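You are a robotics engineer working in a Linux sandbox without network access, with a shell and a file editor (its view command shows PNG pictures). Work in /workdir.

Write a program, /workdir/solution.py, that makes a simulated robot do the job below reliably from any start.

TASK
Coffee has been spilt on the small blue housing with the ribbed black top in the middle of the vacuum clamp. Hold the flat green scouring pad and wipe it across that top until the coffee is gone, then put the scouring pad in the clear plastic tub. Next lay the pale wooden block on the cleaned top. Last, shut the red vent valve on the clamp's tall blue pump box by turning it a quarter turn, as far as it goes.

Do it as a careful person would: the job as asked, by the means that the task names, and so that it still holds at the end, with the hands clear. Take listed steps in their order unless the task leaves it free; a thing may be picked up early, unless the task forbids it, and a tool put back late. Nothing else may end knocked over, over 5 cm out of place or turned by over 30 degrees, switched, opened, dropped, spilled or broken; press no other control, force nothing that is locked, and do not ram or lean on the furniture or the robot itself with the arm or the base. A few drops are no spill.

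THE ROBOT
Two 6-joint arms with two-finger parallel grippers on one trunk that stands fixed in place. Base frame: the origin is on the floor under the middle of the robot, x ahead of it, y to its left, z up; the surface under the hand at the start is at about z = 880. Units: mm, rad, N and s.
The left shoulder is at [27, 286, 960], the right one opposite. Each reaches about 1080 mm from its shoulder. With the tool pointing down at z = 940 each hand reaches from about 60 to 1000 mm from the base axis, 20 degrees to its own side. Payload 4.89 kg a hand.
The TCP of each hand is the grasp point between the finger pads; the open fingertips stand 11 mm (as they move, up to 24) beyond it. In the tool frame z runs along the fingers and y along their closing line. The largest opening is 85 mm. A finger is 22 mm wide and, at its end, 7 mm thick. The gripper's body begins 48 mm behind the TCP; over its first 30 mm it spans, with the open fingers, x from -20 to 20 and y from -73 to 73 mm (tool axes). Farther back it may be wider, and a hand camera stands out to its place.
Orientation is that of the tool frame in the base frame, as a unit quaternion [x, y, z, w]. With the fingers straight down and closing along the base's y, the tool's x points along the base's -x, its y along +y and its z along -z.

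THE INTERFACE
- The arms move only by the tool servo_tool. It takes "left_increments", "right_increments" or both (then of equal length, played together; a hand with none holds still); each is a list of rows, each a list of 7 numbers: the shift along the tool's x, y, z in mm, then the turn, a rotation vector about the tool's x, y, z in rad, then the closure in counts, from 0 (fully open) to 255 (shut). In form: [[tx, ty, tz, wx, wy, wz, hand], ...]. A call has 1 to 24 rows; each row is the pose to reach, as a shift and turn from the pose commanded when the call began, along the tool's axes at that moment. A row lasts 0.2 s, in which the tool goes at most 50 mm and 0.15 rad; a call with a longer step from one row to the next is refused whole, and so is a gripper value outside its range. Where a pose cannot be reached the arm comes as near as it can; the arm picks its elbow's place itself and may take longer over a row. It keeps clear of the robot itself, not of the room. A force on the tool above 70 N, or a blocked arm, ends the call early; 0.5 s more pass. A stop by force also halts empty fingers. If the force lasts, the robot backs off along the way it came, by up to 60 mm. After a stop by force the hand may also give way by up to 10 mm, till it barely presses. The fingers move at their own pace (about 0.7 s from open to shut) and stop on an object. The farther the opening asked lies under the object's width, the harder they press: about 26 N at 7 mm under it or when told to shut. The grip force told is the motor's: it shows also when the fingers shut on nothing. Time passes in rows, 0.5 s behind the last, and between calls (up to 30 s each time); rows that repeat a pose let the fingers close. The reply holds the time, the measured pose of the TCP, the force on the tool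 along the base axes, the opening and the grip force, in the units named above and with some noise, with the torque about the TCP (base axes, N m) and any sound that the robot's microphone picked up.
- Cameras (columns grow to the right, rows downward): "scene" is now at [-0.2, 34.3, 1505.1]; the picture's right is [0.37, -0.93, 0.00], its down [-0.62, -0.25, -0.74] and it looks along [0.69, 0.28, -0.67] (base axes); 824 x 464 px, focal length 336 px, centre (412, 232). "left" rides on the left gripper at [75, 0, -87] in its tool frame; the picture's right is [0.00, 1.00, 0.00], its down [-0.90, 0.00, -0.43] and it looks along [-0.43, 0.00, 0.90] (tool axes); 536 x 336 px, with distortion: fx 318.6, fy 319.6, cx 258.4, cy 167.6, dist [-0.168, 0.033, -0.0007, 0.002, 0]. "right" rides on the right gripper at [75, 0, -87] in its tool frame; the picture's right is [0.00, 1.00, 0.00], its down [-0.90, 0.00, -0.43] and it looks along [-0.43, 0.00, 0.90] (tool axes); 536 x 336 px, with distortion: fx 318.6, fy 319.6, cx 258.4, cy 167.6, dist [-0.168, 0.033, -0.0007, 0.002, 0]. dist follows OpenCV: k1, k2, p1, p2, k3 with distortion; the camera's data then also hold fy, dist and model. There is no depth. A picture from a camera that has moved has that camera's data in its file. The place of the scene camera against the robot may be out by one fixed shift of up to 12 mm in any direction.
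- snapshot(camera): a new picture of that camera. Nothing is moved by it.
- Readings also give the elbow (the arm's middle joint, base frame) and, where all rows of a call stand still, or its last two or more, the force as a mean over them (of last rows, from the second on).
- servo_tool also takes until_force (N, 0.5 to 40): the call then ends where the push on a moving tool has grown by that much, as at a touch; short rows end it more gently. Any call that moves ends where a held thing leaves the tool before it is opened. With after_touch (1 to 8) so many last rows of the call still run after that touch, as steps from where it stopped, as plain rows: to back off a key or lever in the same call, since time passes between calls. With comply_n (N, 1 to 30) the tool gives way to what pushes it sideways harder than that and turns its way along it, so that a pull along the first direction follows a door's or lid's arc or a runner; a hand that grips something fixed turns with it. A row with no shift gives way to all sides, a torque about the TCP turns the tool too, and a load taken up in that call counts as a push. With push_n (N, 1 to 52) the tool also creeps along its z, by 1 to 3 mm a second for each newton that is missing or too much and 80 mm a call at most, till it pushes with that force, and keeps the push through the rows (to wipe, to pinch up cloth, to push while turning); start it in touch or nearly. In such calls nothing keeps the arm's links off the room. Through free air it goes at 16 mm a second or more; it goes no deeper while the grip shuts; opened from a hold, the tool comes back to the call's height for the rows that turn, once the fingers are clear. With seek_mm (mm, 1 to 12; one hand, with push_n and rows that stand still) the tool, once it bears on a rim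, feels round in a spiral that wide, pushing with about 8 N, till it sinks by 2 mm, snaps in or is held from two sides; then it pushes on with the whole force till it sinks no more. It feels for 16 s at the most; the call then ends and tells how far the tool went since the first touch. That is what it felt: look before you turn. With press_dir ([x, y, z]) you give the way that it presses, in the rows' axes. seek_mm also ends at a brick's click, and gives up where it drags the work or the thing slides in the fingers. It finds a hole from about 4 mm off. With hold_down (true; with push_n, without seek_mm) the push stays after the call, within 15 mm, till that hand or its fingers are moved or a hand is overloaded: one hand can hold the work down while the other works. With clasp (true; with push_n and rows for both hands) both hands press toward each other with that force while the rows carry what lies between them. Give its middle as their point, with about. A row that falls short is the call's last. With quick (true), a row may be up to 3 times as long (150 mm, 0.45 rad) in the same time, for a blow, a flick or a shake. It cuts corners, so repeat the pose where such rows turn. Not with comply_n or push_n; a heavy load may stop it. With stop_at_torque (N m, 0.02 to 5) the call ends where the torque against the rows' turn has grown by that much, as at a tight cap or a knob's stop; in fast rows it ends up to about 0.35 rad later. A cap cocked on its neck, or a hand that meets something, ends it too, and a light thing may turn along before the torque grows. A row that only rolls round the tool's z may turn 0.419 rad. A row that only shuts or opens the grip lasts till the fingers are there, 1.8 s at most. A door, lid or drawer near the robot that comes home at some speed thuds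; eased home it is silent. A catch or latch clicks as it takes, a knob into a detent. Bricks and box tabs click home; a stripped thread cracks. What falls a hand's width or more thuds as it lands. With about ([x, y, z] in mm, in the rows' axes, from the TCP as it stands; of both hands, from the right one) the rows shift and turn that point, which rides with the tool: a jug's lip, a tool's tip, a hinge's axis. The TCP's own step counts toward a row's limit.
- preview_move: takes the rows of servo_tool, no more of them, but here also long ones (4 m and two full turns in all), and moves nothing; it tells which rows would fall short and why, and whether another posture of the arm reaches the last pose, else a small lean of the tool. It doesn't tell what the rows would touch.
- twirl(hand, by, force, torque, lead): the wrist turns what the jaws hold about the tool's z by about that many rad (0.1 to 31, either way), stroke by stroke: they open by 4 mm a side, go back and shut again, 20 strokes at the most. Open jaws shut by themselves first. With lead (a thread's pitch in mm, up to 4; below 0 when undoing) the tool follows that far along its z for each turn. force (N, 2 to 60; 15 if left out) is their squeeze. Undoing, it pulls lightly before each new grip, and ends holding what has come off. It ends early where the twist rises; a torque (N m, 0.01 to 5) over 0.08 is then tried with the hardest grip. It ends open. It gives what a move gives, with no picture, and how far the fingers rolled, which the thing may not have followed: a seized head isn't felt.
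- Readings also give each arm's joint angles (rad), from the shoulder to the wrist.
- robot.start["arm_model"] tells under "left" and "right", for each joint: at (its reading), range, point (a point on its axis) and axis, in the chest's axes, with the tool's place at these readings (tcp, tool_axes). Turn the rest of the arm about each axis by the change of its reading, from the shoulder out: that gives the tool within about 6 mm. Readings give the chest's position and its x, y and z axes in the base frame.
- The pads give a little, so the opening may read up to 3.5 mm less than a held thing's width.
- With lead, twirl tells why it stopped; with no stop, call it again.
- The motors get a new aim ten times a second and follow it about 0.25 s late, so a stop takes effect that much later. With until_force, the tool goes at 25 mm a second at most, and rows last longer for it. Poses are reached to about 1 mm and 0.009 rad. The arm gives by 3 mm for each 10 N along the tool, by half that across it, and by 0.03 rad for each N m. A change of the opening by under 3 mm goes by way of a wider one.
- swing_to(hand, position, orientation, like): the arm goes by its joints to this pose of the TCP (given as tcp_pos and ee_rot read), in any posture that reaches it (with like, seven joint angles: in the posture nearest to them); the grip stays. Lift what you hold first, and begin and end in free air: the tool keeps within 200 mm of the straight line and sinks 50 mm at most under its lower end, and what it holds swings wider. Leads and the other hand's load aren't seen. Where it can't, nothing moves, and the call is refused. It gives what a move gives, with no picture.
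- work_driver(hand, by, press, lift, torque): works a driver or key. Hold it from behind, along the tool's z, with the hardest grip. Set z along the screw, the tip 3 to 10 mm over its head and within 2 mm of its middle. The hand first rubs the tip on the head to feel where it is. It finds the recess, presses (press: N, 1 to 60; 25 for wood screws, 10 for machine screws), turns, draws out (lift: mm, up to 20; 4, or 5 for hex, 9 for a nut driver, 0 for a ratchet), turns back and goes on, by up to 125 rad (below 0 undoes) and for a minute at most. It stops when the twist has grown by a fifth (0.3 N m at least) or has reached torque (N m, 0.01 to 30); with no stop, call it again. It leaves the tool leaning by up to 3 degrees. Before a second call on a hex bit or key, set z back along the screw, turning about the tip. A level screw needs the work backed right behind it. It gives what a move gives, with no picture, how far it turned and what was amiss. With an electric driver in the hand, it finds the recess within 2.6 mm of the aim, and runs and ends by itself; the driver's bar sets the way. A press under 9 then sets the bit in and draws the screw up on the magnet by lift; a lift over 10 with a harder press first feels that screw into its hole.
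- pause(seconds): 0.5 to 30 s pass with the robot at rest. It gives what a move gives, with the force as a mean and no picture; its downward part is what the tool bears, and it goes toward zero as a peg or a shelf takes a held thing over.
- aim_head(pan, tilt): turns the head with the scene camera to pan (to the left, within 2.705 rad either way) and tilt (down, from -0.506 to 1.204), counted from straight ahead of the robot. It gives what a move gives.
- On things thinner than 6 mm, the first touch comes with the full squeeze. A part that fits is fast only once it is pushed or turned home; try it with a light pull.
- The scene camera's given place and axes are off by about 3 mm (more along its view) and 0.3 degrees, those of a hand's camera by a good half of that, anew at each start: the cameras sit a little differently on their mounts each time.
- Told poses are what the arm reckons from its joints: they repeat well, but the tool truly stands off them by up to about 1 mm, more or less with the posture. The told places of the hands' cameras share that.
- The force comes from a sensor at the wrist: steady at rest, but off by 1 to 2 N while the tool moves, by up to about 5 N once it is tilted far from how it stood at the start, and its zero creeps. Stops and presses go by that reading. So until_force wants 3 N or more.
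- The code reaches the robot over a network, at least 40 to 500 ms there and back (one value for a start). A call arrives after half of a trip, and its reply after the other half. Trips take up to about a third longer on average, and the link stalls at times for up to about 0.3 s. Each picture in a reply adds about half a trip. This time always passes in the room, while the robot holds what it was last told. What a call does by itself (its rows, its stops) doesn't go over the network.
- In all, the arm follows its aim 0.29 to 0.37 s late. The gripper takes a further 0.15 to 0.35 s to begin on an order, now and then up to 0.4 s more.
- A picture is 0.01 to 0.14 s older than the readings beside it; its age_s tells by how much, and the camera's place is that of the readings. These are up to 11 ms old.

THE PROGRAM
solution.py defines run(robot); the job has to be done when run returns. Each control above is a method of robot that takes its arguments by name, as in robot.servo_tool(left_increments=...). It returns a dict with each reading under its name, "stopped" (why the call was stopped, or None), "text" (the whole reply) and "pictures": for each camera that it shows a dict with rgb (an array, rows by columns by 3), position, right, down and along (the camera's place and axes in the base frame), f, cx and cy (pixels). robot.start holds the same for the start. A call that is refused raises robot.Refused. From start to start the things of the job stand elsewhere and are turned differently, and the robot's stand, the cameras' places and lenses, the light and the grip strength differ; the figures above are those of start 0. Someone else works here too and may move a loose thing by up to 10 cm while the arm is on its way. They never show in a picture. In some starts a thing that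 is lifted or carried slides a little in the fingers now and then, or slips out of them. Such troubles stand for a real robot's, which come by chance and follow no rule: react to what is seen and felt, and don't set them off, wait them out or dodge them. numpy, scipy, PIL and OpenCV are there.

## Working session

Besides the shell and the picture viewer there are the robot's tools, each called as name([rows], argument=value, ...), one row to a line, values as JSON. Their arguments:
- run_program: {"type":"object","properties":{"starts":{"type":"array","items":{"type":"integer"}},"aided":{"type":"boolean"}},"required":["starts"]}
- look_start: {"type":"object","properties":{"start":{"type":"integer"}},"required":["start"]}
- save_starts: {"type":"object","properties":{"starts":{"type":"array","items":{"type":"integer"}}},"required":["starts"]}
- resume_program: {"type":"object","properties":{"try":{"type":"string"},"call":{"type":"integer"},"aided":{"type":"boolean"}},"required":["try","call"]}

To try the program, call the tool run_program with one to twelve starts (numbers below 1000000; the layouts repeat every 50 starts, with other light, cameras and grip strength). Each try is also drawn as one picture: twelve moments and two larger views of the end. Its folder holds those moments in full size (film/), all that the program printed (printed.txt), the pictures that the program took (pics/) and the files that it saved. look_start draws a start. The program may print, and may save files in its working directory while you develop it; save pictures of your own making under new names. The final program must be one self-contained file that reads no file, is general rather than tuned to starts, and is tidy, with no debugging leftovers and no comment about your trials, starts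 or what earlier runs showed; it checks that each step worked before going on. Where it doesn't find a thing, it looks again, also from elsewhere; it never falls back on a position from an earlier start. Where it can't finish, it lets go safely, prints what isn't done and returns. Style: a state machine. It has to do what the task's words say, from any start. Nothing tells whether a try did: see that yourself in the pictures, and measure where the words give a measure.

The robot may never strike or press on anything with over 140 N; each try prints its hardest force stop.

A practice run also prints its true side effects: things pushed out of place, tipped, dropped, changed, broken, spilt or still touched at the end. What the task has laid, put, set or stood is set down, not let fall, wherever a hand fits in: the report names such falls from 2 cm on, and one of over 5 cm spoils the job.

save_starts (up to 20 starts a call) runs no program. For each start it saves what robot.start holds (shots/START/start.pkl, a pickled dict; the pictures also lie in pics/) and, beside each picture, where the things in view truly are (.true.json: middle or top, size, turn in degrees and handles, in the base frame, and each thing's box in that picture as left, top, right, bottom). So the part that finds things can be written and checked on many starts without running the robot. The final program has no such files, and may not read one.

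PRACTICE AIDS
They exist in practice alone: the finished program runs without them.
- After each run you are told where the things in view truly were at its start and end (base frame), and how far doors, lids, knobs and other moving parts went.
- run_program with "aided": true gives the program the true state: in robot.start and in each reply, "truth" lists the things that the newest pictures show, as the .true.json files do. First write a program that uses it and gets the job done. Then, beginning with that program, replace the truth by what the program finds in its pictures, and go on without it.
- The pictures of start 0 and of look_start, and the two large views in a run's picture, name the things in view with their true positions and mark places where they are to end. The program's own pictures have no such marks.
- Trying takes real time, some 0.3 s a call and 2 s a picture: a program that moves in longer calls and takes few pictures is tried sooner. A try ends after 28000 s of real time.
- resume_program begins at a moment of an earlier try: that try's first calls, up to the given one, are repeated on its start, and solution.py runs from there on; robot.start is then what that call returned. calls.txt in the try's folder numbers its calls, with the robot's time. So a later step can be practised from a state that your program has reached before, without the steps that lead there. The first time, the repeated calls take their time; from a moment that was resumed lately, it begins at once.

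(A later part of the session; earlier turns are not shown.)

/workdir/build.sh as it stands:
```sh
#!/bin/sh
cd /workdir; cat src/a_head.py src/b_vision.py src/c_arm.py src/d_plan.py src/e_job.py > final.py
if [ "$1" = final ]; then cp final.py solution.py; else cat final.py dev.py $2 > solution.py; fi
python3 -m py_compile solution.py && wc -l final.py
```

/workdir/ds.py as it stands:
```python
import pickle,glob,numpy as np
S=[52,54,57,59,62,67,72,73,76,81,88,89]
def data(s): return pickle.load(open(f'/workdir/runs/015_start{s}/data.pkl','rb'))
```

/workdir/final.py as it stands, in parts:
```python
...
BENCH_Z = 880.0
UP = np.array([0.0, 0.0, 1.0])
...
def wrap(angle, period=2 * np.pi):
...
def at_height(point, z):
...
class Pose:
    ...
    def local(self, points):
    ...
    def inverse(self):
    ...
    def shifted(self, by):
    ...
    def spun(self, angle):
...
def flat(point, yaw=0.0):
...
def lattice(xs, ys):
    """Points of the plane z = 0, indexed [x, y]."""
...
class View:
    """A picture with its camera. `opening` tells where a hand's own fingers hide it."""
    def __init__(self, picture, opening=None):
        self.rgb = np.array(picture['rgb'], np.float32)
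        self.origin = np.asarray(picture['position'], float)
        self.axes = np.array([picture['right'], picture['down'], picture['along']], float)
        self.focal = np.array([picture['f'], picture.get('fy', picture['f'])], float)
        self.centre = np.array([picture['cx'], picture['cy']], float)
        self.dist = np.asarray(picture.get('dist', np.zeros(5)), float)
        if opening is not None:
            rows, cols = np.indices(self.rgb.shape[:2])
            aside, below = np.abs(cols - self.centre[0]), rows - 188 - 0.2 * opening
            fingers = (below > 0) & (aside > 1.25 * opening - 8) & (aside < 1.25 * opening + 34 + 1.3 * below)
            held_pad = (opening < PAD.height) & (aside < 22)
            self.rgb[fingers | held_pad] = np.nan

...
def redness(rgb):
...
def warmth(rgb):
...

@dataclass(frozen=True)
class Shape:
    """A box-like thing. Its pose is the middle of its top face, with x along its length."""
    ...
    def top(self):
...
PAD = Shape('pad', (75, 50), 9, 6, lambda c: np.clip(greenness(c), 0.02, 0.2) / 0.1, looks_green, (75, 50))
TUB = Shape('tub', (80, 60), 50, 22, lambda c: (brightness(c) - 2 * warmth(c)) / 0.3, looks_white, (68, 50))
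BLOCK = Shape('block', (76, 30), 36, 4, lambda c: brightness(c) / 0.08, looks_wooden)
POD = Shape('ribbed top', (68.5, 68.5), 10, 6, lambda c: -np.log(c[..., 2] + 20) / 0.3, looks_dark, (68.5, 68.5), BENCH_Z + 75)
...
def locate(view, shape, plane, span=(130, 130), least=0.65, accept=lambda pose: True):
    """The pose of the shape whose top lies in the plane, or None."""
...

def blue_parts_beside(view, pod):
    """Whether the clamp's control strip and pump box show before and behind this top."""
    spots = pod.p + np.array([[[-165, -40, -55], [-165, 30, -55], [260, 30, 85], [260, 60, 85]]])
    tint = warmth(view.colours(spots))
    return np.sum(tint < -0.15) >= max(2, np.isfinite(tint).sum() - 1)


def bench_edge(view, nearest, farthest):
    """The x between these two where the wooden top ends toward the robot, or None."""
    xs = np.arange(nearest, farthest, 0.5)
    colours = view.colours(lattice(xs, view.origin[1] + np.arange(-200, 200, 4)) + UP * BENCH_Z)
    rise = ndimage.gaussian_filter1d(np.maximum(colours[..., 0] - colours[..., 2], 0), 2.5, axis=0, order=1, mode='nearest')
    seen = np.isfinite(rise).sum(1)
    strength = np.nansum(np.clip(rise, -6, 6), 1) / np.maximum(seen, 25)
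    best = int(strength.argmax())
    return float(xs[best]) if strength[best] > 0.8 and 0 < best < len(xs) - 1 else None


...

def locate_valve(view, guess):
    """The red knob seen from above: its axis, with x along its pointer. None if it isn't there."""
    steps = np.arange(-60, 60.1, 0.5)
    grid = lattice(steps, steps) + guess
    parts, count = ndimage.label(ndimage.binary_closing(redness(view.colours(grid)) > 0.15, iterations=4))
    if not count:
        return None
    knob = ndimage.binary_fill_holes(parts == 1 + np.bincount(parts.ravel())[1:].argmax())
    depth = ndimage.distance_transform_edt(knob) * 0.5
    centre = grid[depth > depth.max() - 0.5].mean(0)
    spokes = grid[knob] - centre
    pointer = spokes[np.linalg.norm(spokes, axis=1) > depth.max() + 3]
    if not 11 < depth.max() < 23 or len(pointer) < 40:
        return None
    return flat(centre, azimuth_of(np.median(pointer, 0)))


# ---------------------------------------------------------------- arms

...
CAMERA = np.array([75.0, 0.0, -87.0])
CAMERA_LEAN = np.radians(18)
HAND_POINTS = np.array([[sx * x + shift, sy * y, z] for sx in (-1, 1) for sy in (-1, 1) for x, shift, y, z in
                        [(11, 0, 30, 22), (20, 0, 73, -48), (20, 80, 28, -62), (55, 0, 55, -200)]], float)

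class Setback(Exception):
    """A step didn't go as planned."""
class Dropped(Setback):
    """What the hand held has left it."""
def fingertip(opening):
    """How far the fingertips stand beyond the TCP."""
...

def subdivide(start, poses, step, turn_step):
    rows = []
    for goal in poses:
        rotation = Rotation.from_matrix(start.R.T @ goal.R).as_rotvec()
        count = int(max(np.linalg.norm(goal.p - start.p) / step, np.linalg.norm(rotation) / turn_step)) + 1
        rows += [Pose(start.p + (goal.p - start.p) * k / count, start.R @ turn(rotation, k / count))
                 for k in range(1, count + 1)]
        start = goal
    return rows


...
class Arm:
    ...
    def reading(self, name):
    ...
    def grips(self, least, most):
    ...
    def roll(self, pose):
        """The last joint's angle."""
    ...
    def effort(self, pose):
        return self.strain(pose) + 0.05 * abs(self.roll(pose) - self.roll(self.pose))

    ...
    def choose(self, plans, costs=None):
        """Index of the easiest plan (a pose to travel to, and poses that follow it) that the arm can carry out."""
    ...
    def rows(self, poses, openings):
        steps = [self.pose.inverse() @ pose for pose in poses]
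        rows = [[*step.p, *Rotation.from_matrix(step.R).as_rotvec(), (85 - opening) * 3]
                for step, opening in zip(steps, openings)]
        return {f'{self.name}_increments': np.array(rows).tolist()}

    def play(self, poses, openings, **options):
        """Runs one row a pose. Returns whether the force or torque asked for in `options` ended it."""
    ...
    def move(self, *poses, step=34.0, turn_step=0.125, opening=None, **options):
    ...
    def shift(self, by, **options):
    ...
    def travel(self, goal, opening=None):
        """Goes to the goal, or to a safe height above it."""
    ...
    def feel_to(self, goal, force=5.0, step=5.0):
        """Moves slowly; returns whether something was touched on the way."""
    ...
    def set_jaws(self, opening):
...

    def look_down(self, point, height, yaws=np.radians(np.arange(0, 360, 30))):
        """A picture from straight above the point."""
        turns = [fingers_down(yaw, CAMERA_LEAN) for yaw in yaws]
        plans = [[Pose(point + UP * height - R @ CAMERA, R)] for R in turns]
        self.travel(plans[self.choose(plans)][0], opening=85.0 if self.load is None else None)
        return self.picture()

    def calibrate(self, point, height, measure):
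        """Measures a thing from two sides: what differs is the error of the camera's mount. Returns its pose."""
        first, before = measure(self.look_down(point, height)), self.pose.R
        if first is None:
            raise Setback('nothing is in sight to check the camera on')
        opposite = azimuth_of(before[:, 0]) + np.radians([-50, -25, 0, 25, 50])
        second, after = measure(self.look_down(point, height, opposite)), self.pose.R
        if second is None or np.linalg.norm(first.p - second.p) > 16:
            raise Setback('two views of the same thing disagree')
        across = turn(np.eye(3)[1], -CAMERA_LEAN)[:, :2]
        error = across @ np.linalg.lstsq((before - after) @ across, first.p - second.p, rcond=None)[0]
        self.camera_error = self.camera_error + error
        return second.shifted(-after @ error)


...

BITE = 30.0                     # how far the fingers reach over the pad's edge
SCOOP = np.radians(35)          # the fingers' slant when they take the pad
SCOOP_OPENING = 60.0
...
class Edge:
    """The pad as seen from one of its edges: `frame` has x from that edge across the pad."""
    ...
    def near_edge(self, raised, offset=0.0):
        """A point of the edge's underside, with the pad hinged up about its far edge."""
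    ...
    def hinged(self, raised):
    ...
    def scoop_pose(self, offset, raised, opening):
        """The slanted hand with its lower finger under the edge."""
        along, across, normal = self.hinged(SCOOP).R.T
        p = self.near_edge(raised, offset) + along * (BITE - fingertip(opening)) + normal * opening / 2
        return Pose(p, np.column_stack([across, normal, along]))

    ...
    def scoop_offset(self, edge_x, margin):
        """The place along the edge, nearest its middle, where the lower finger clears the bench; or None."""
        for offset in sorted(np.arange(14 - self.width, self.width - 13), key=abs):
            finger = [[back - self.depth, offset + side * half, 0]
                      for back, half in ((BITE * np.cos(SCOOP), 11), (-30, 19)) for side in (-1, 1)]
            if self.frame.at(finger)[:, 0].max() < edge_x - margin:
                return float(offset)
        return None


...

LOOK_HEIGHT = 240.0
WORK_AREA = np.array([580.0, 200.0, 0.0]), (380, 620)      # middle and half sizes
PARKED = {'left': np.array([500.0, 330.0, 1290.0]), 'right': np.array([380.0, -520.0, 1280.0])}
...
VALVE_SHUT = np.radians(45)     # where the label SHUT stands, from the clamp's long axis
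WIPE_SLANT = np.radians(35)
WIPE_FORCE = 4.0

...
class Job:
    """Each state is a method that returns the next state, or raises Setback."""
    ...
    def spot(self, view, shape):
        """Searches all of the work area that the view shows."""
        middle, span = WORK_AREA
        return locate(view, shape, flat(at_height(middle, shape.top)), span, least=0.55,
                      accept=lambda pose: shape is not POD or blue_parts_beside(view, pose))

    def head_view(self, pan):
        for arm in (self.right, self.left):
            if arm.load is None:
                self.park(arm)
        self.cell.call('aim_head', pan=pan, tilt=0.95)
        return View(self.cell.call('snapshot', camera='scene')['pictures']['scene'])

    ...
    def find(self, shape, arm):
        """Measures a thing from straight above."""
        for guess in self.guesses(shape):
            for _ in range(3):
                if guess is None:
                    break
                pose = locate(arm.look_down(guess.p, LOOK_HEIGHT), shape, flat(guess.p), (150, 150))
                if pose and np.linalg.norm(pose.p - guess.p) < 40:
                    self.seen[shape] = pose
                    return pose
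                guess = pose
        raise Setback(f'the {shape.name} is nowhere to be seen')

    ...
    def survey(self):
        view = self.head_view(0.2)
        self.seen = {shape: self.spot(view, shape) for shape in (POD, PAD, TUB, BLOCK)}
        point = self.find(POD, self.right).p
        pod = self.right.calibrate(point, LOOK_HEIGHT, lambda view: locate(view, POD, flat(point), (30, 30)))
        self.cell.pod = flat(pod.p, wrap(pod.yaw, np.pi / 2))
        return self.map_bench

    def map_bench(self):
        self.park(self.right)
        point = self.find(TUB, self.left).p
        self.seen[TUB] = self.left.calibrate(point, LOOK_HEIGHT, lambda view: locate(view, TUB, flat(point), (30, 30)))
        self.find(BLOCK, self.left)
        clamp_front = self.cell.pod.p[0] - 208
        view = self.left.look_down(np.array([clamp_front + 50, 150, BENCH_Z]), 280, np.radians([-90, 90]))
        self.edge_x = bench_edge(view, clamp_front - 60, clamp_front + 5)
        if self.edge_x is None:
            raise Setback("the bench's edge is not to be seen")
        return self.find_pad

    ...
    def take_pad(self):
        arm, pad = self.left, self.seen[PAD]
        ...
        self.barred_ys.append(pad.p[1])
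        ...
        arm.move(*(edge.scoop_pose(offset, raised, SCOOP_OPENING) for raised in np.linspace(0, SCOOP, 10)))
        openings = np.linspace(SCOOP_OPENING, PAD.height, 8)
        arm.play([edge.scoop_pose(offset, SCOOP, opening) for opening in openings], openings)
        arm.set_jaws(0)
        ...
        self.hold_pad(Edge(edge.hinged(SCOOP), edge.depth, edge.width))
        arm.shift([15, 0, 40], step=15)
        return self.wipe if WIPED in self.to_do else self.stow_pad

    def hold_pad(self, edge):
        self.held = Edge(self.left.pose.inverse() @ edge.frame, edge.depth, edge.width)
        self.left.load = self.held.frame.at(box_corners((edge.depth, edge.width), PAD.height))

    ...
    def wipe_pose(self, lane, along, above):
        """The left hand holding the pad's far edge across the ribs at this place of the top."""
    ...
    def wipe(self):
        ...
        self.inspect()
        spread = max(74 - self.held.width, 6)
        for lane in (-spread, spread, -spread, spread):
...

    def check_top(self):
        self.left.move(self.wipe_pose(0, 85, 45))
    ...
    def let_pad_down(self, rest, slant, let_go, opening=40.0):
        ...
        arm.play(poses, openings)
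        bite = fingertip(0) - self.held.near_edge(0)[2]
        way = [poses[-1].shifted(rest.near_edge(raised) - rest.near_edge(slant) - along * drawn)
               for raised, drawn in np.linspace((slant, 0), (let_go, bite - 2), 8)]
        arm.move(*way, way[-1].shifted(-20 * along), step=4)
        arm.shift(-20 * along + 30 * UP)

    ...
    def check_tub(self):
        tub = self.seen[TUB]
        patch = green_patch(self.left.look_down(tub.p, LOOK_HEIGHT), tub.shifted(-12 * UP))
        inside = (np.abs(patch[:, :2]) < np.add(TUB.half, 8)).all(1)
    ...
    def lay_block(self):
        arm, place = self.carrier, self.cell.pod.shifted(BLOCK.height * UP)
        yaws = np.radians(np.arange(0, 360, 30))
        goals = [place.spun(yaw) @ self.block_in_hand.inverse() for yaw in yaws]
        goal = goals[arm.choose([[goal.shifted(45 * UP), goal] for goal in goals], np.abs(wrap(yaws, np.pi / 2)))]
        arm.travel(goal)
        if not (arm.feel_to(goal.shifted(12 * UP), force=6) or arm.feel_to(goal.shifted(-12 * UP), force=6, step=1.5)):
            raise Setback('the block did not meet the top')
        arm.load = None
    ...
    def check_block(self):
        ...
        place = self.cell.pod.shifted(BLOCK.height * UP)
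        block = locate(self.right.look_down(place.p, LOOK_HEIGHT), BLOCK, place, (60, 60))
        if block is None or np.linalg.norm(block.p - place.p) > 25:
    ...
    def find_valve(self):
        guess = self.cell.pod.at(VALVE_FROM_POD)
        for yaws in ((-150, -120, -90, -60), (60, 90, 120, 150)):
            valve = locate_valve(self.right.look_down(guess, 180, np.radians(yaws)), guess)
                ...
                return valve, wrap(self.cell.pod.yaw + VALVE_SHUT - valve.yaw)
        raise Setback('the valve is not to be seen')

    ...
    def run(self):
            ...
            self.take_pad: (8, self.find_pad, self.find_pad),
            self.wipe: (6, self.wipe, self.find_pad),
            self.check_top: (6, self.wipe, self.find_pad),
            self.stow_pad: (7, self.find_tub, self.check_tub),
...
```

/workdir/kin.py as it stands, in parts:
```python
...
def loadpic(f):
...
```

```bash
cd /workdir; cat > lg.sh <<'E'
#!/bin/sh
# compact log
grep -vE "^   #|snap" runs/$1/log.txt | sed -E 's/ +/ /g' | cut -c1-${2:-130} | tr '\n' '|' | sed 's/|STATE/\n/g'; echo
E
chmod +x lg.sh; ./lg.sh 018_start1;  ./lg.sh 018_start2 | head -9; grep -A14 -m1 "STATE wipe" runs/018_start2/log.txt | cut -c1-190; grep -A5 "STATE lay_block" runs/018_start1/log.txt | cut -c1-190
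```

```text
STATE survey #0 t0.0| locate ribbed top None | locate pad (375.0,107.2,889.0) 3.8 q1.00 ERR [-14. -0.8 -0.5]| locate tub (512.0,329.0,930.0) 31.0 q1.00 ERR [-13. 0. 0.]| locate block (740.9,113.6,916.0) 166.6 q1.00 ERR [-14.1 -1.4 0. ]| locate ribbed top (241.0,-184.5,965.0) 88.9 q0.59 ERR [-317. 25.5 0. ]| locate ribbed top None | locate ribbed top None | locate ribbed top None | locate ribbed top None | locate ribbed top None | locate ribbed top (555.8,-206.8,965.0) -0.2 q1.00 ERR [-2.2 3.2 0. ]| locate ribbed top (558.0,-206.6,965.0) -0.1 q1.00 ERR [-0. 3.4 0. ]| locate ribbed top (557.9,-206.3,965.0) -0.1 q1.00 ERR [-0.1 3.7 0. ]| locate ribbed top (559.1,-211.8,965.0) -0.1 q1.00 ERR [ 1.1 -1.8 0. ]
 map_bench #35 t48.2| locate tub (526.6,328.7,930.0) 31.2 q1.00 ERR [ 1.6 -0.3 0. ]| locate tub (526.4,328.8,930.0) 31.2 q1.00 ERR [ 1.4 -0.2 0. ]| locate tub (526.4,329.5,930.0) 31.2 q1.00 ERR [1.4 0.5 0. ]| locate block (756.4,114.9,916.0) 166.8 q1.00 ERR [ 1.4 -0.1 0. ]| bench_edge 328.73222239405516
 find_pad #51 t69.1| locate pad (390.0,107.6,889.0) -176.0 q0.97 ERR [ 1. -0.4 -0.5]
 slide_pad #54 t73.3| plan_push face -176 d75 shift [-29. -6. 0.]| pad_lies_at True
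 find_pad #61 t85.0| locate pad (401.1,7.6,889.0) 7.0 q0.97 ERR [ 1.1 -0.4 0.5]| locate pad (400.5,8.1,889.0) -172.9 q1.00 ERR [0.5 0.1 0.5]
 slide_pad #67 t89.4| plan_push face -173 d75 shift [-40. 0. 0.]| pad_lies_at True
 find_pad #74 t102.3| locate pad (361.5,4.7,889.0) 7.3 q1.00 ERR [ 0.5 -0.3 -0.5]
 take_pad #77 t104.6| pad_lies_at True| HELD d75 [-0.1 3.6 68.7] turn -0.4 cam [-0.2 -0.4 -0. ] [-2. 2.3 -0.6]
 wipe #86 t125.6| locate pad (557.3,-70.1,1059.9) -90.7 q0.95 ERR [0.3 2.5 0.2]| HELD d75 [-0.4 3.6 69.8] turn -0.5 cam [-0.2 -0.4 -0. ] [-2. 2.3 -0.6]
 check_top #105 t174.2| locate pad (556.5,-69.2,1059.1) -90.9 q0.75 ERR [0.5 2.4 0.4]| HELD d75 [-0.7 3.6 71.6] turn -1.1 cam [-0.2 -0.4 -0. ] [-2. 2.3 -0.6]| coffee_area 0
 stow_pad #107 t175.4| locate tub (524.2,328.4,930.0) 31.2 q0.94 ERR [-0.8 -0.6 -0. ]
 check_tub #115 t196.9
 take_block #118 t200.7| locate block (756.2,115.2,916.0) 166.9 q1.00 ERR [1.2 0.2 0. ]
 lay_block #127 t221.1|SETBACK Dropped it slipped out of the left hand
 check_block #130 t226.3| locate block None |SETBACK Dropped the block is not on the top
 take_block #134 t235.6| locate block None | locate block (657.7,3.4,916.0) 158.2 q1.00 ERR [-14.3 -2.6 0. ]| locate block (673.7,5.9,916.0) 158.3 q1.00 ERR [ 1.7 -0.1 0. ]
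 lay_block #149 t265.1|SETBACK Dropped it slipped out of the left hand
 check_block #152 t269.1| locate block None |SETBACK Dropped the block is not on the top
 take_block #156 t278.4| locate block (667.3,-37.1,916.0) 172.0 q0.92 ERR [ 1.3 0.9 -5. ]| locate block (667.4,-36.5,916.0) 171.6 q0.78 ERR [ 1.4 1.5 -5. ]
 lay_block #168 t299.9
 check_block #174 t311.6| locate block (555.3,-209.3,1001.0) 0.0 q1.00 ERR [-0.7 0.7 0. ]
 turn_valve #178 t321.2| #179 PREVIEW right hand would fall short: row 23, 24 (row 23: joint 3 at its end (1 is at the shoulder); short by 10.0 mm and 4.5| locate_valve None| #184 PREVIEW right hand would fall short: row 21, 22, 23, 24 (row 21: joint 3 at its end (1 is at the shoulder); short by 3.0 mm | #185 PREVIEW right hand would fall short: row 18, 19, 20, 21, 22, 23, 24 (row 18: joint 6 at its end (1 is at the shoulder); shor|SETBACK Setback the right arm finds no way there
 turn_valve #185 t329.4| locate_valve None| #189 PREVIEW right hand would fall short: row 18, 19, 20, 21, 22, 23, 24 (row 18: joint 6 at its end (1 is at the shoulder); shor| #190 PREVIEW right hand would fall short: row 16, 17, 18, 19, 20, 21, 22, 23, 24 (row 16: joint 6 at its end (1 is at the shoulde|SETBACK Setback the right arm finds no way there
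 turn_valve #190 t331.9| locate_valve None| #194 PREVIEW right hand would fall short: row 18, 19, 20, 21, 22, 23, 24 (row 18: joint 6 at its end (1 is at the shoulder); shor| #195 PREVIEW right hand would fall short: row 16, 17, 18, 19, 20, 21, 22, 23, 24 (row 16: joint 6 at its end (1 is at the shoulde|SETBACK Setback the right arm finds no way there
 turn_valve #195 t333.5| locate_valve None| #199 PREVIEW right hand would fall short: row 18, 19, 20, 21, 22, 23, 24 (row 18: joint 6 at its end (1 is at the shoulder); shor| #200 PREVIEW right hand would fall short: row 16, 17, 18, 19, 20, 21, 22, 23, 24 (row 16: joint 6 at its end (1 is at the shoulde|SETBACK Setback the right arm finds no way there
 put_down #201 t336.7
 clear_hands #201 t336.7|
STATE survey #0 t0.0| locate ribbed top (483.5,-160.1,965.0) -0.3 q0.70 ERR [-24.5 -0.1 0. ]| locate pad (537.2,140.8,889.0) 103.0 q1.00 ERR [-4.8 -3.2 -0.5]| locate tub (559.7,355.6,930.0) 83.9 q0.97 ERR [-5.3 -6.4 0. ]| locate block (837.8,85.2,916.0) 21.6 q1.00 ERR [-7.2 -2.8 0. ]| locate ribbed top (509.5,-161.2,965.0) -0.2 q1.00 ERR [ 1.5 -1.2 0. ]| locate ribbed top (510.3,-160.9,965.0) -0.1 q1.00 ERR [ 2.3 -0.9 0. ]| locate ribbed top (507.3,-161.5,965.0) -0.1 q1.00 ERR [-0.7 -1.5 0. ]
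 map_bench #13 t20.1| locate tub (564.1,359.8,930.0) 83.7 q1.00 ERR [-0.9 -2.2 0. ]| locate tub (564.3,359.7,930.0) 83.7 q1.00 ERR [-0.7 -2.3 0. ]| locate tub (568.5,361.3,930.0) 83.7 q1.00 ERR [ 3.5 -0.7 0. ]| locate block (845.8,87.3,916.0) 21.6 q1.00 ERR [ 0.8 -0.7 0. ]| #27 PREVIEW left hand would fall short: row 21, 22, 23, 24 (row 21: joint 6 at its end (1 is at the shoulder); short by 7.0 mm an| bench_edge 279.6526201027419
 find_pad #30 t42.5| locate pad (542.5,143.4,889.0) 102.8 q1.00 ERR [ 0.5 -0.6 -0.5]
 slide_pad #33 t45.7| plan_push face -167 d50 shift [-249. -30. 0.]| pad_lies_at True
 find_pad #42 t69.1| locate pad (298.8,94.6,889.0) 102.4 q0.97 ERR [ 0.8 -0.4 -0.5]
 take_pad #45 t71.5| pad_lies_at True| HELD d50 [-3.7 4.4 44.6] turn 0.2 cam [ 1.6 -1.8 0.5] [-0.4 -1.6 -0.1]
 wipe #54 t93.4| locate pad (510.8,-49.9,1039.5) 1.3 q0.95 ERR [ 0.9 -0.3 -0.2]| HELD d50 [-1.7 4.4 56.2] turn 1.9 cam [ 1.6 -1.8 0.5] [-0.4 -1.6 -0.1]|SETBACK Setback the pad did not meet the top
 wipe #68 t130.6| locate pad (511.0,-54.0,1036.6) 2.9 q0.54 ERR [ 2. 3.6 -19.1]| HELD d50 [ 2.1 4.4 73.2] turn 5.6 cam [ 1.6 -1.8 0.5] [-0.4 -1.6 -0.1]|SETBACK Setback the pad did not meet the top
 wipe #73 t140.6| locate pad (507.7,-39.6,1047.0) -0.1 q0.68 ERR [ 1.7 3. -14.7]| HELD d50 [ 1.5 4.4 72.2] turn 5.8 cam [ 1.6 -1.8 0.5] [-0.4 -1.6 -0.1]|SETBACK Setback the pad did not meet the top
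STATE wipe #54 t93.4
   #55 t98.4 l n21  [512.7, -1.2, 1068.1] F [0.8, 0.1, -1.2] w 4.4  
   #56 t102.5 r n16  [508.5, -331.2, 1194.8] F [-0.2, 1.4, 0.4] w 85.2  
  #57 snap right pad [510.0, -47.0, 1036.0] y2.0 t35 blk [845.0, 88.0, 898.0] y-158.0 t0 tub [565.0, 362.0, 905.0] y84.0 t0
  locate pad (510.8,-49.9,1039.5) 1.3 q0.95 ERR [ 0.9 -0.3 -0.2]
  HELD d50 [-1.7  4.4 56.2] turn 1.9 cam [ 1.6 -1.8  0.5] [-0.4 -1.6 -0.1]
   #58 t104.8 l n6  [505.0, -145.3, 1044.8] F [1.0, 0.8, -0.3] w 4.4  
   #59 t108.2 l n15 {'until_force': 3} [506.1, -145.2, 1022.9] F [1.1, 0.0, -0.4] w 4.4 row 14 (left hand): the force on the tool changed by as much as  
   #60 t111.8 l n14 {'push_n': 3.7} [506.7, -11.6, 1018.8] F [0.9, -1.1, 1.5] w 5.2  
   #61 t112.8 l n1  [506.2, -11.5, 1043.1] F [1.4, 0.4, -1.2] w 4.8  
   #62 t114.6 l n5  [518.3, -145.2, 1044.3] F [0.6, 0.5, -0.6] w 4.8  
   #63 t118.5 l n15 {'until_force': 3} [518.3, -144.8, 1018.4] F [1.5, 0.3, -0.8] w 4.8 row 15 (left hand): the force on the tool changed by as much as  
   #64 t122.1 l n14 {'push_n': 3.4} [518.6, -11.1, 1004.6] F [0.4, -0.3, -0.3] w 5.2  
   #65 t123.2 l n1  [518.6, -11.0, 1030.1] F [1.4, 0.3, -1.3] w 5.2  
   #66 t125.2 l n6  [505.9, -145.3, 1043.4] F [1.1, 0.2, -0.3] w 4.8  
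STATE lay_block #127 t221.1
   #129 t224.9 l n17  [618.2, -141.7, 1036.3] F [0.6, -0.4, -1.1] w 0.0 row 16 (left hand): the held thing left the tool; the commanded  
SETBACK Dropped it slipped out of the left hand
   #130 t226.3 l n1  [619.8, -140.0, 1036.6] F [0.0, -0.2, -0.8] w 19.8  
STATE check_block #130 t226.3
   #131 t231.3 l n21  [498.5, 329.3, 1290.3] F [0.6, -0.6, -1.1] w 19.8  
--
STATE lay_block #149 t265.1
   #151 t267.7 l n14  [635.7, -88.3, 995.0] F [1.0, 0.2, -0.3] w 0.0 row 10 (left hand): the held thing left the tool; the commanded  
SETBACK Dropped it slipped out of the left hand
   #152 t269.1 l n1  [635.9, -87.8, 994.8] F [0.6, 0.5, -0.7] w 19.8  
STATE check_block #152 t269.1
   #153 t274.1 l n21  [500.0, 329.5, 1290.5] F [1.0, -0.3, -0.3] w 19.8  
--
STATE lay_block #168 t299.9
   #170 t303.1 l n12  [557.0, -208.3, 1042.3] F [1.3, 0.3, -3.2] w 60.5  
   #171 t305.3 l n7 {'until_force': 6} [557.5, -209.0, 1010.6] F [1.4, 0.2, -1.6] w 60.5  
   #172 t308.6 l n17 {'until_force': 6} [556.7, -209.4, 996.4] F [0.9, -0.1, -2.1] w 60.2 row 13 (left hand): the force on the tool changed by as much as  
   #173 t310.2 l n1  [556.7, -209.4, 996.5] F [0.6, -0.5, -0.8] w 85.1  
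   #174 t311.6 l n3  [556.5, -209.5, 1051.2] F [0.5, 0.3, -0.7] w 85.1  
```

View /workdir/runs/018_start1/film.png

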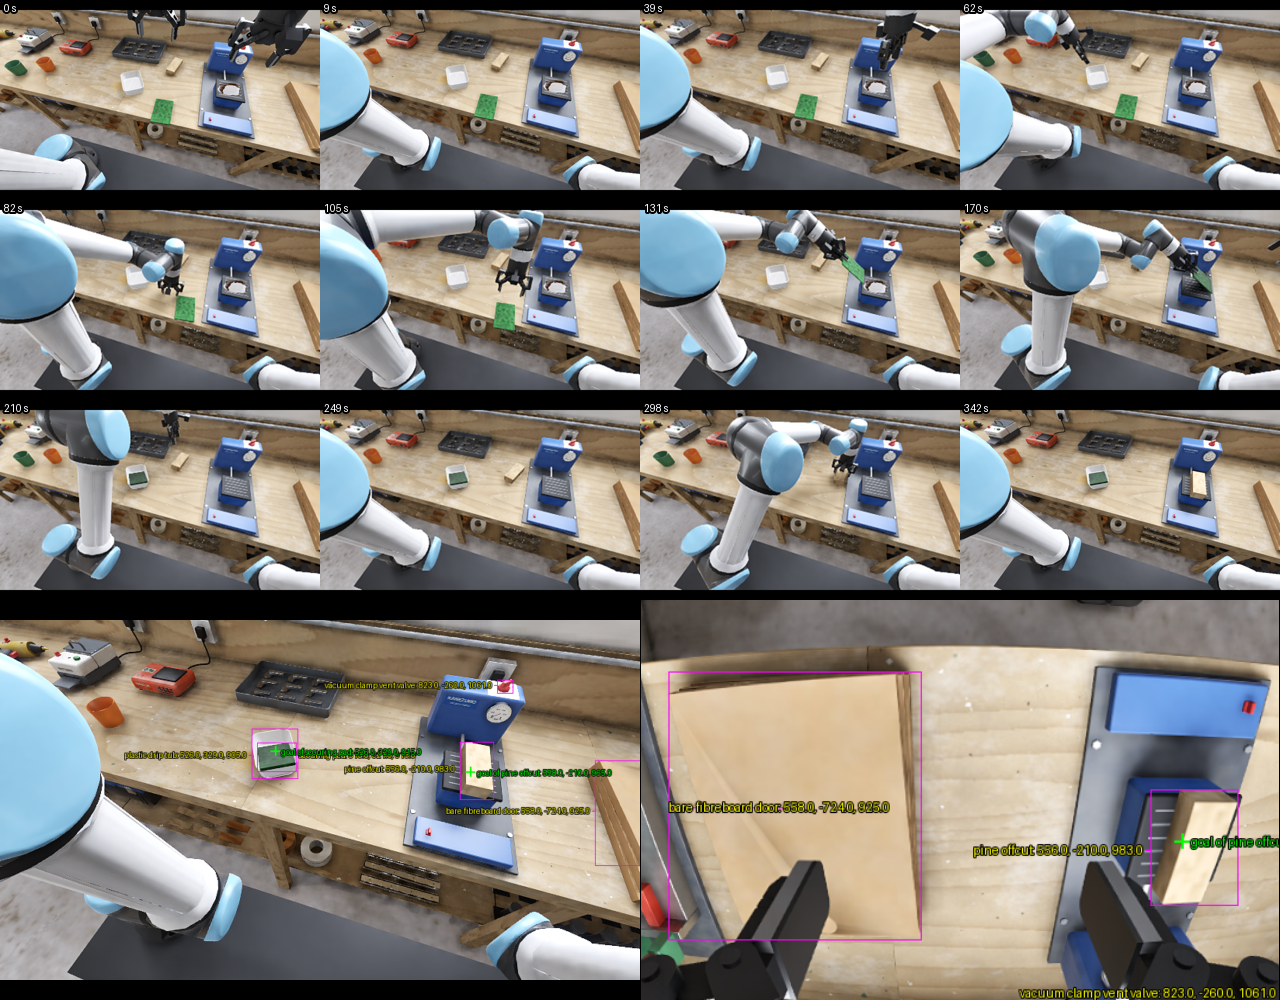

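```bash
cd /workdir; ls runs/018_start1/pics | grep png | tr '\n' ' '; ls -l --time-style=full-iso runs/018_start*/calls.txt runs/018_start*/solution.py; grep -A19 -m1 "STATE wipe" runs/018_start1/log.txt | tail -13| cut -c1-120; grep -A11 -m1 "STATE stow" runs/018_start1/log.txt | cut -c1-150
```

```text
000_left.png 000_right.png 000_scene.png 005_scene.png 007_scene.png 010_right.png 015_left.png 019_left.png 022_left.png 026_left.png 031_right.png 034_right.png 037_right.png 041_right.png 046_left.png 049_left.png 053_left.png 056_left.png 060_left.png 063_left.png 067_left.png 076_left.png 079_left.png 083_left.png 092_left.png 095_left.png 107_right.png 129_right.png 133_left.png 142_left.png 147_left.png 150_left.png 161_right.png 165_left.png 169_scene.png 172_left.png 175_left.png 185_right.png 190_left.png 193_left.png 196_left.png 210_right.png 215_right.png 220_right.png 225_right.png 231_right.png -rw-r--r-- 1 agent agent  4467 1970-01-01 00:00:00.000000000 +0000 runs/018_start1/calls.txt
-rw-r--r-- 1 agent agent 55217 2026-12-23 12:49:23.091143862 +0000 runs/018_start1/solution.py
-rw-r--r-- 1 agent agent  2095 1970-01-01 00:00:00.000000000 +0000 runs/018_start2/calls.txt
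-rw-r--r-- 1 agent agent 55217 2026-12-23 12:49:24.677946067 +0000 runs/018_start2/solution.py
   #91 t140.0 l n15 {'until_force': 3} [532.7, -162.8, 1046.5] F [-3.3, -4.9, 0.4] w 4.5 row 13 (left hand): the force o
   #92 t143.6 l n14 {'push_n': 4.7} [532.3, -28.9, 1044.3] F [-2.8, -7.7, 4.4] w 4.8  
   #93 t144.6 l n1  [532.8, -28.5, 1067.8] F [-3.1, -4.4, 0.0] w 4.5  
   #94 t146.5 l n6  [581.4, -163.1, 1068.2] F [-3.5, -3.8, 0.4] w 4.5  
   #95 t149.8 l n15 {'until_force': 3} [580.8, -163.1, 1047.0] F [-3.2, -4.5, 0.8] w 4.5 row 13 (left hand): the force o
   #96 t153.4 l n14 {'push_n': 4.4} [582.0, -29.4, 1044.4] F [-4.0, -7.5, 3.8] w 4.8  
   #97 t154.4 l n1  [581.6, -29.7, 1067.5] F [-2.6, -4.6, -0.1] w 4.5  
   #98 t156.3 l n6  [533.0, -162.1, 1067.3] F [-3.2, -3.7, 0.5] w 4.5  
   #99 t159.5 l n15 {'until_force': 3} [533.3, -162.6, 1047.8] F [-3.3, -4.4, 0.3] w 4.5 row 13 (left hand): the force o
   #100 t163.1 l n14 {'push_n': 4.5} [533.5, -29.3, 1043.8] F [-2.9, -7.4, 4.2] w 4.8  
   #101 t164.1 l n1  [533.5, -29.2, 1067.6] F [-2.5, -4.1, 0.1] w 4.5  
   #102 t166.1 l n6  [581.2, -162.9, 1067.2] F [-3.1, -4.0, 1.2] w 4.5  
   #103 t169.6 l n15 {'until_force': 3} [581.2, -163.0, 1045.4] F [-3.2, -5.8, 0.6] w 4.5 row 15 (left hand): the force 
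STATE stow_pad #107 t175.4
   #109 t181.2 l n23  [481.0, 300.3, 1091.2] F [-0.6, 1.4, -3.4] w 4.5  
  #110 snap left pad [526.0, 328.0, 1040.0] y-149.0 t44 blk [755.0, 115.0, 898.0] y-13.0 t0 tub [525.0, 329.0, 905.0] y31.0 t0
  locate tub (524.2,328.4,930.0) 31.2 q0.94 ERR [-0.8 -0.6 -0. ]
   #111 t185.5 l n17 {'until_force': 4} [480.7, 301.4, 1010.0] F [-0.9, 0.4, -2.9] w 4.5  
   #112 t188.7 l n13 {'until_force': 3} [481.2, 301.1, 991.4] F [-0.3, 1.1, -2.2] w 4.5 row 13 (left hand): the force on the tool changed by as much a
   #113 t190.5 l n5  [491.6, 307.4, 1001.2] F [-0.7, 1.4, -3.1] w 40.3  
   #114 t195.7 l n22  [438.4, 274.5, 990.4] F [-0.5, 1.4, -3.0] w 40.3  
   #115 t196.9 l n2  [426.7, 267.1, 1034.5] F [-1.6, 1.0, -3.3] w 40.3  
STATE check_tub #115 t196.9
   #117 t200.7 l n11  [564.8, 306.2, 1064.2] F [0.6, -0.5, -0.6] w 85.1  
  #118 snap left pad [513.0, 321.0, 913.0] y-149.0 t19 blk [755.0, 115.0, 898.0] y-13.0 t0 tub [526.0, 329.0, 905.0] y31.0 t0
```

```bash
cd /workdir; P=runs/018_start1/pics; python3 mont.py pics/m1.png 3 1 $P/215_right.png $P/107_right.png $P/129_right.png $P/133_left.png $P/142_left.png $P/150_left.png $P/190_left.png $P/210_right.png $P/060_left.png
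```

```text
(no output)
```

View /workdir/pics/m1.png

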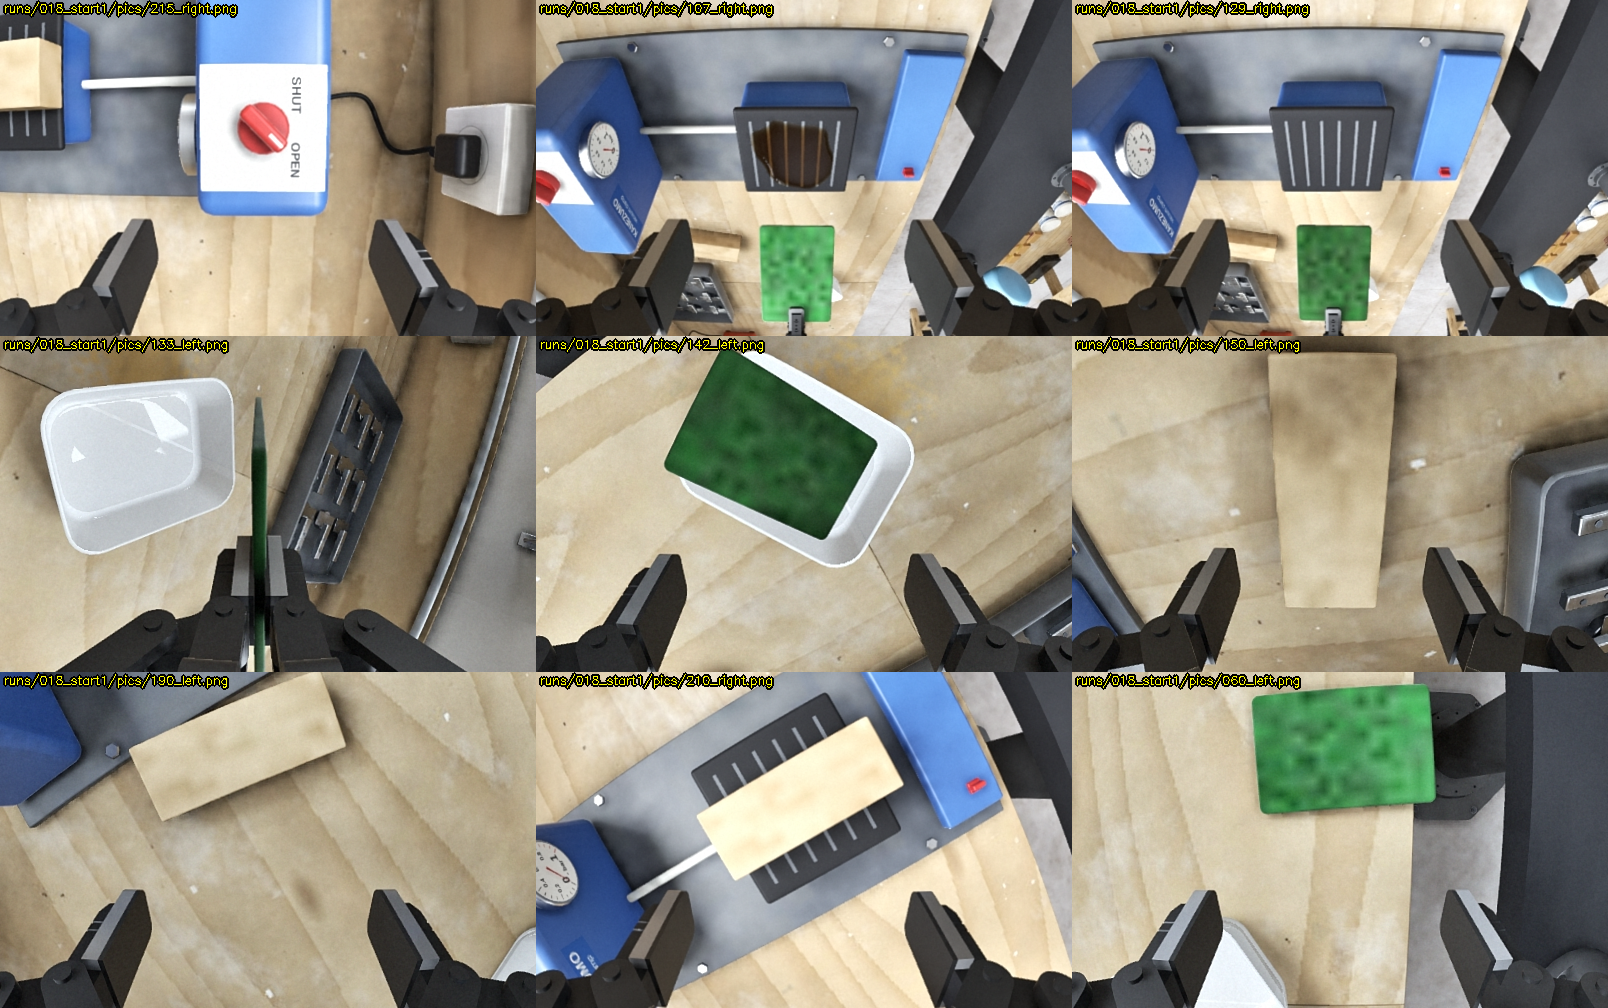

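```bash
cd /workdir; cat > ed.py <<'E'
def edit(name,*pairs):
    p=f'/workdir/src/{name}.py'; s=open(p).read()
    for a,b in zip(pairs[::2],pairs[1::2]):
        if isinstance(a,tuple):
            i=s.index(a[0]); j=s.index(a[1],i+1) if a[1] else len(s); s=s[:i]+b+s[j:]
        else:
            assert s.count(a)==1,(s.count(a),a); s=s.replace(a,b)
    open(p,'w').write(s)
E
python3 - <<'E'
from ed import edit
edit('b_vision',
("def locate_valve",None),'''def locate_valve(view, guess):
    """The red knob seen from above: its axis, with x along its bar. None if it isn't there."""
    steps = np.arange(-50, 50.1, 0.5)
    grid = lattice(steps, steps) + guess
    colours = np.nan_to_num(view.colours(grid))
    parts, count = ndimage.label(ndimage.binary_closing(redness(colours) > 0.11, np.ones((9, 9))))
    if not count:
        return None
    knob = ndimage.binary_fill_holes(parts == 1 + np.bincount(parts.ravel())[1:].argmax())
    depth = ndimage.distance_transform_edt(knob) * 0.5
    if not 10 < depth.max() < 20:
        return None
    centre = grid[depth > depth.max() - 1].mean(0)
    face = np.linalg.norm(grid - centre, axis=-1) < depth.max() - 3.5
    dx, dy = np.gradient(cv2.GaussianBlur(colours.mean(-1), (0, 0), 1.5))
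    return flat(centre, np.angle(np.sum((dy - 1j * dx)[face] ** 2)) / 2)

''',
("def blue_parts_beside","def bench_edge"),'''def pump_behind(view, strip):
    """Whether the blue pump box shows where it belongs behind the clamp's control strip."""
    tint = warmth(view.colours(strip.p - STRIP_FROM_POD + np.array([[[255, 25, 85], [255, 55, 85]]])))
    return abs(wrap(strip.yaw, np.pi)) < 0.2 and not np.all(tint > -0.15)


''',
"@dataclass(frozen=True)\nclass Shape",'''def looks_blue(inside, around):
    return np.percentile(warmth(inside), 80) < -0.12


@dataclass(frozen=True)
class Shape''',
"\nSIDES =","""STRIP = Shape('control strip', (34, 111), 20, 8, lambda c: -warmth(c) / 0.15, looks_blue, (34, 111), BENCH_Z + 10)

STRIP_FROM_POD = np.array([-165.0, 0.0, STRIP.top - POD.top])
SIDES =""",
"held_pad = (opening < PAD.height) & (aside < 22)","held_pad = (opening < PAD.height) & (aside < 16)")
edit('c_arm',
("        steps = [self.pose.inverse()","        return {f'{self.name}_inc"),'''        here, rows, rotation = self.pose.inverse(), [], np.zeros(3)
        for pose, opening in zip(poses, openings):
            step = here @ pose
            rotation = rotation_near(step.R, rotation)
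            rows.append([*step.p, *rotation, (85 - opening) * 3])
''',
"def subdivide",'''def rotation_near(R, previous):
    """The rotation vector of R, carried on past half a turn where `previous` leads that way."""
    short = Rotation.from_matrix(R).as_rotvec()
    long = short * (1 - 2 * np.pi / max(np.linalg.norm(short), 1e-9))
    return min(short, long, key=lambda rotation: np.linalg.norm(rotation - previous))


def subdivide''',
"0.05 * abs(self.roll(pose)","0.15 * abs(self.roll(pose)",
("    def calibrate","        opposite ="),'''    def calibrate(self, shape, first):
        """Measures what was just seen from the other side too: the difference is the error of the camera's mount."""
        before = self.pose.R
''',
"        second, after = measure(self.look_down(point, height, opposite)), self.pose.R\n","        second = locate(self.look_down(first.p, yaws=opposite), shape, first, (30, 30))\n        after = self.pose.R\n",
"def look_down(self, point, height,","def look_down(self, point, height=LOOK_HEIGHT,",
"CAMERA_LEAN = np.radians(18)\n","CAMERA_LEAN = np.radians(18)\nLOOK_HEIGHT = 240.0\n",
"'two views of the same thing disagree'","f'two views of the {shape.name} disagree'")
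edit('d_plan',"BITE = 30.0                     # how far the fingers reach over the pad's edge\n","SCOOP_BITE = 26.0               # how far the lower finger reaches under the pad to lift it\nFULL_BITE = 46.0                # how far the fingers reach over the pad to work with it\n",
"along * (BITE -","along * (SCOOP_BITE -","((BITE * np","((SCOOP_BITE * np")
edit('e_job',
"LOOK_HEIGHT = 240.0\n","",
("        middle, span = WORK_AREA","    def head_view"),'''        middle, span = WORK_AREA
        if shape is not POD:
            return locate(view, shape, flat(at_height(middle, shape.top)), span, least=0.6)
        strip = locate(view, STRIP, flat(at_height(middle, STRIP.top)), span, least=0.5,
                       accept=lambda pose: pump_behind(view, pose))
        return strip and flat(strip.p - STRIP_FROM_POD)

''',
"arm.look_down(guess.p, LOOK_HEIGHT)","arm.look_down(guess.p)","look_down(tub.p, LOOK_HEIGHT)","look_down(tub.p)","look_down(place.p, LOOK_HEIGHT)","look_down(place.p)",
("        point = self.find(POD","        self.cell.pod = flat"),"        pod = self.right.calibrate(POD, self.find(POD, self.right))\n",
("        point = self.find(TUB","        clamp_front ="),"        self.find(BLOCK, self.left)\n        self.seen[TUB] = self.left.calibrate(TUB, self.find(TUB, self.left))\n",
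("        openings = np.linspace(SCOOP_OPENING","        arm.shift([15, 0, 40]"),'''        openings = np.linspace(SCOOP_OPENING, LOOSE, 6)
        arm.play([edge.scoop_pose(offset, SCOOP, opening) for opening in openings], openings)
        self.bite_fully(Edge(edge.hinged(SCOOP), edge.depth, edge.width))
''',
"    def hold_pad(",'''    def bite_fully(self, edge):
        """Slides the loose fingers up the pad, whose far edge is resting on something, and shuts them."""
        arm = self.left
        _, normal, along = arm.pose.R.T
        bite = fingertip(0) - arm.pose.local(edge.near_edge(0))[2]
        arm.load = None
        arm.feel_to(arm.pose.shifted(along * (FULL_BITE - bite)), force=8)
        arm.set_jaws(0)
        if not arm.grips(2.5, PAD.height + 3):
            raise Dropped('the fingers missed the pad')
        self.hold_pad(edge)

    @property
    def bite(self):
        return fingertip(0) - self.held.near_edge(0)[2]

    def hold_pad(''',
"        self.left.load = self.held.frame","        self.held.frame.p[1] = PAD.height / 2\n        self.left.load = self.held.frame",
"        bite = fingertip(0) - self.held.near_edge(0)[2]\n        way","        way",
("        way = [poses[-1]","        arm.move(*way"),'''        course = [(slant, self.bite), *np.linspace((slant, min(self.bite, SCOOP_BITE)), (let_go, 2), 7)]
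        way = [poses[-1].shifted(rest.near_edge(raised) - rest.near_edge(slant) - along * (self.bite - bite))
               for raised, bite in course]
''',
"way[-1].shifted(-20 * along), step=4)\n        arm.shift(-20 * along + 30 * UP)","way[-1].shifted(-25 * along), step=7)\n        arm.shift(-20 * along + 30 * UP)",
"WIPE_FORCE = 4.0","WIPE_FORCE = 3.5\nLOOSE = PAD.height + 3.0        # an opening in which the pad can slide",
("        spread = max(74","    def check_top"),'''        if self.bite < FULL_BITE - 15:
            return self.regrip_pad
        spread = max(74 - self.held.width, 6)
        for lane in (-spread, spread):
            zero = self.touch_top(lane, 62)
            start = arm.pose
            arm.move(start.shifted(-128 * self.cell.pod.R[:, 1]), start, step=12,
                     push_n=max(WIPE_FORCE + zero, 1.0), press_dir=(-UP @ start.R).tolist())
            arm.shift(18 * UP)
        return self.check_top

    def touch_top(self, lane, along):
        """Sets the pad's far edge on the top. Returns what the sensor read upward with the pad in the air."""
        self.left.move(self.wipe_pose(lane, along, 14))
        zero = float(self.left.reading('wrist_force')[2])
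        if not self.left.feel_to(self.wipe_pose(lane, along, -14), force=3, step=3):
            raise Setback('the pad did not meet the top')
        return zero

    def regrip_pad(self):
        arm = self.left
        self.touch_top(0, -self.held.depth * 0.8)
        edge = Edge(arm.pose @ self.held.frame, self.held.depth, self.held.width)
        arm.load = None
        arm.set_jaws(LOOSE)
        self.bite_fully(edge)
        arm.shift(30 * UP)
        return self.wipe

''',
"            self.check_top: (6,","            self.regrip_pad: (4, self.wipe, self.find_pad),\n            self.check_top: (6,",
"self.wipe: (6,","self.wipe: (9,",
"        _, normal, along = arm.pose.R.T\n        bite = fingertip(0) - arm","        along = arm.pose.R[:, 2]\n        bite = fingertip(0) - arm",
("        for yaws in ((-150","        raise Setback('the valve is not"),'''        for yaws in ((-150, -120, -90, -60, -30), (30, 60, 90, 120, 150)):
            valve = locate_valve(self.right.look_down(guess, 180, np.radians(yaws)), guess)
            if valve:
                shut = self.cell.pod.yaw + VALVE_SHUT
                to_turn = wrap(shut - valve.yaw - np.pi / 4, np.pi) + np.pi / 4
                return flat(valve.p, shut - to_turn), to_turn
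''',
("        yaws = np.radians(np.arange(0, 360, 30))\n        goals","        if not (arm.feel_to"),'''        yaws = np.radians(np.arange(0, 360, 30))
        goals = [place.spun(yaw) @ self.block_in_hand.inverse() for yaw in yaws]
        goal = goals[arm.choose([[goal.shifted(45 * UP), goal] for goal in goals], np.abs(wrap(yaws, np.pi)))]
        arm.travel(goal.shifted(190 * place.R[:, 1]))
        arm.travel(goal)
''')
E
./build.sh dev; python3 - <<'E'
exec(open('/workdir/final.py').read())
from ds import *
import kin,pickle
from layouts import layout
p=locate_valve(View(kin.loadpic('runs/018_start1/pics/215_right.png'),85),np.array([823,-260,1061.])); print(p.p,np.degrees(p.yaw))
for s in S:
    d=data(s); T=d['valve']['truth']; c=np.array(T['vacuum clamp vent valve']['centre']); pod=np.array(T['vacuum clamp pod']['top'])
    p=locate_valve(View(d['valve'],85),c)
    print(s,p and ((p.p-c).round(1),round(np.degrees(p.yaw))),[q and (q.p-pod).round(0)[:2] for q in [Job.spot(None,View(d[t],d[t]['w']),POD) for t in ('head','pod','inspect')]])
E
```

```text
1185 final.py
[ 824.39473684 -261.68421053 1061.        ] -46.34524799040811
52 (array([-1.8, -1.2,  0. ]), -46) [array([-6., -4.]), array([ 2., -2.]), array([ -2., -19.])]
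54 (array([-1.9, -0.3,  0. ]), -47) [array([581., -20.]), array([5., 0.]), array([-1., -5.])]
57 (array([-4.1, -0.9,  0. ]), -45) [array([-21.,  -1.]), array([ 1., -0.]), array([ -4., -20.])]
59 (array([-3.7, -0.9,  0. ]), -47) [array([-18.,   1.]), array([ 2., -1.]), array([ -2., -10.])]
62 (array([-1.9, -1.1,  0. ]), -47) [array([-4., -6.]), None, array([  3., -11.])]
67 (array([-2.3,  0.2,  0. ]), -46) [array([-10.,   9.]), array([ 3., -1.]), array([ -0., -13.])]
72 (array([-1.9, -0.1,  0. ]), -45) [array([411.,   4.]), array([ 2., -3.]), array([ -3., -17.])]
73 (array([-3.1, -2.4,  0. ]), -47) [array([-4., -3.]), array([ 3., -2.]), array([  5., -10.])]
76 None [array([6., 5.]), array([3., 2.]), array([ -2., -18.])]
81 (array([-2.7, -1.3,  0. ]), -46) [array([-13.,  -5.]), array([ 2., -2.]), array([ -1., -19.])]
88 (array([-1.8, -1.6,  0. ]), -47) [array([-3., -9.]), array([ 5., -0.]), array([  0., -10.])]
89 (array([-4.4,  1.2,  0. ]), -44) [array([-6., 10.]), array([424.,   4.]), array([ -3., -17.])]
```

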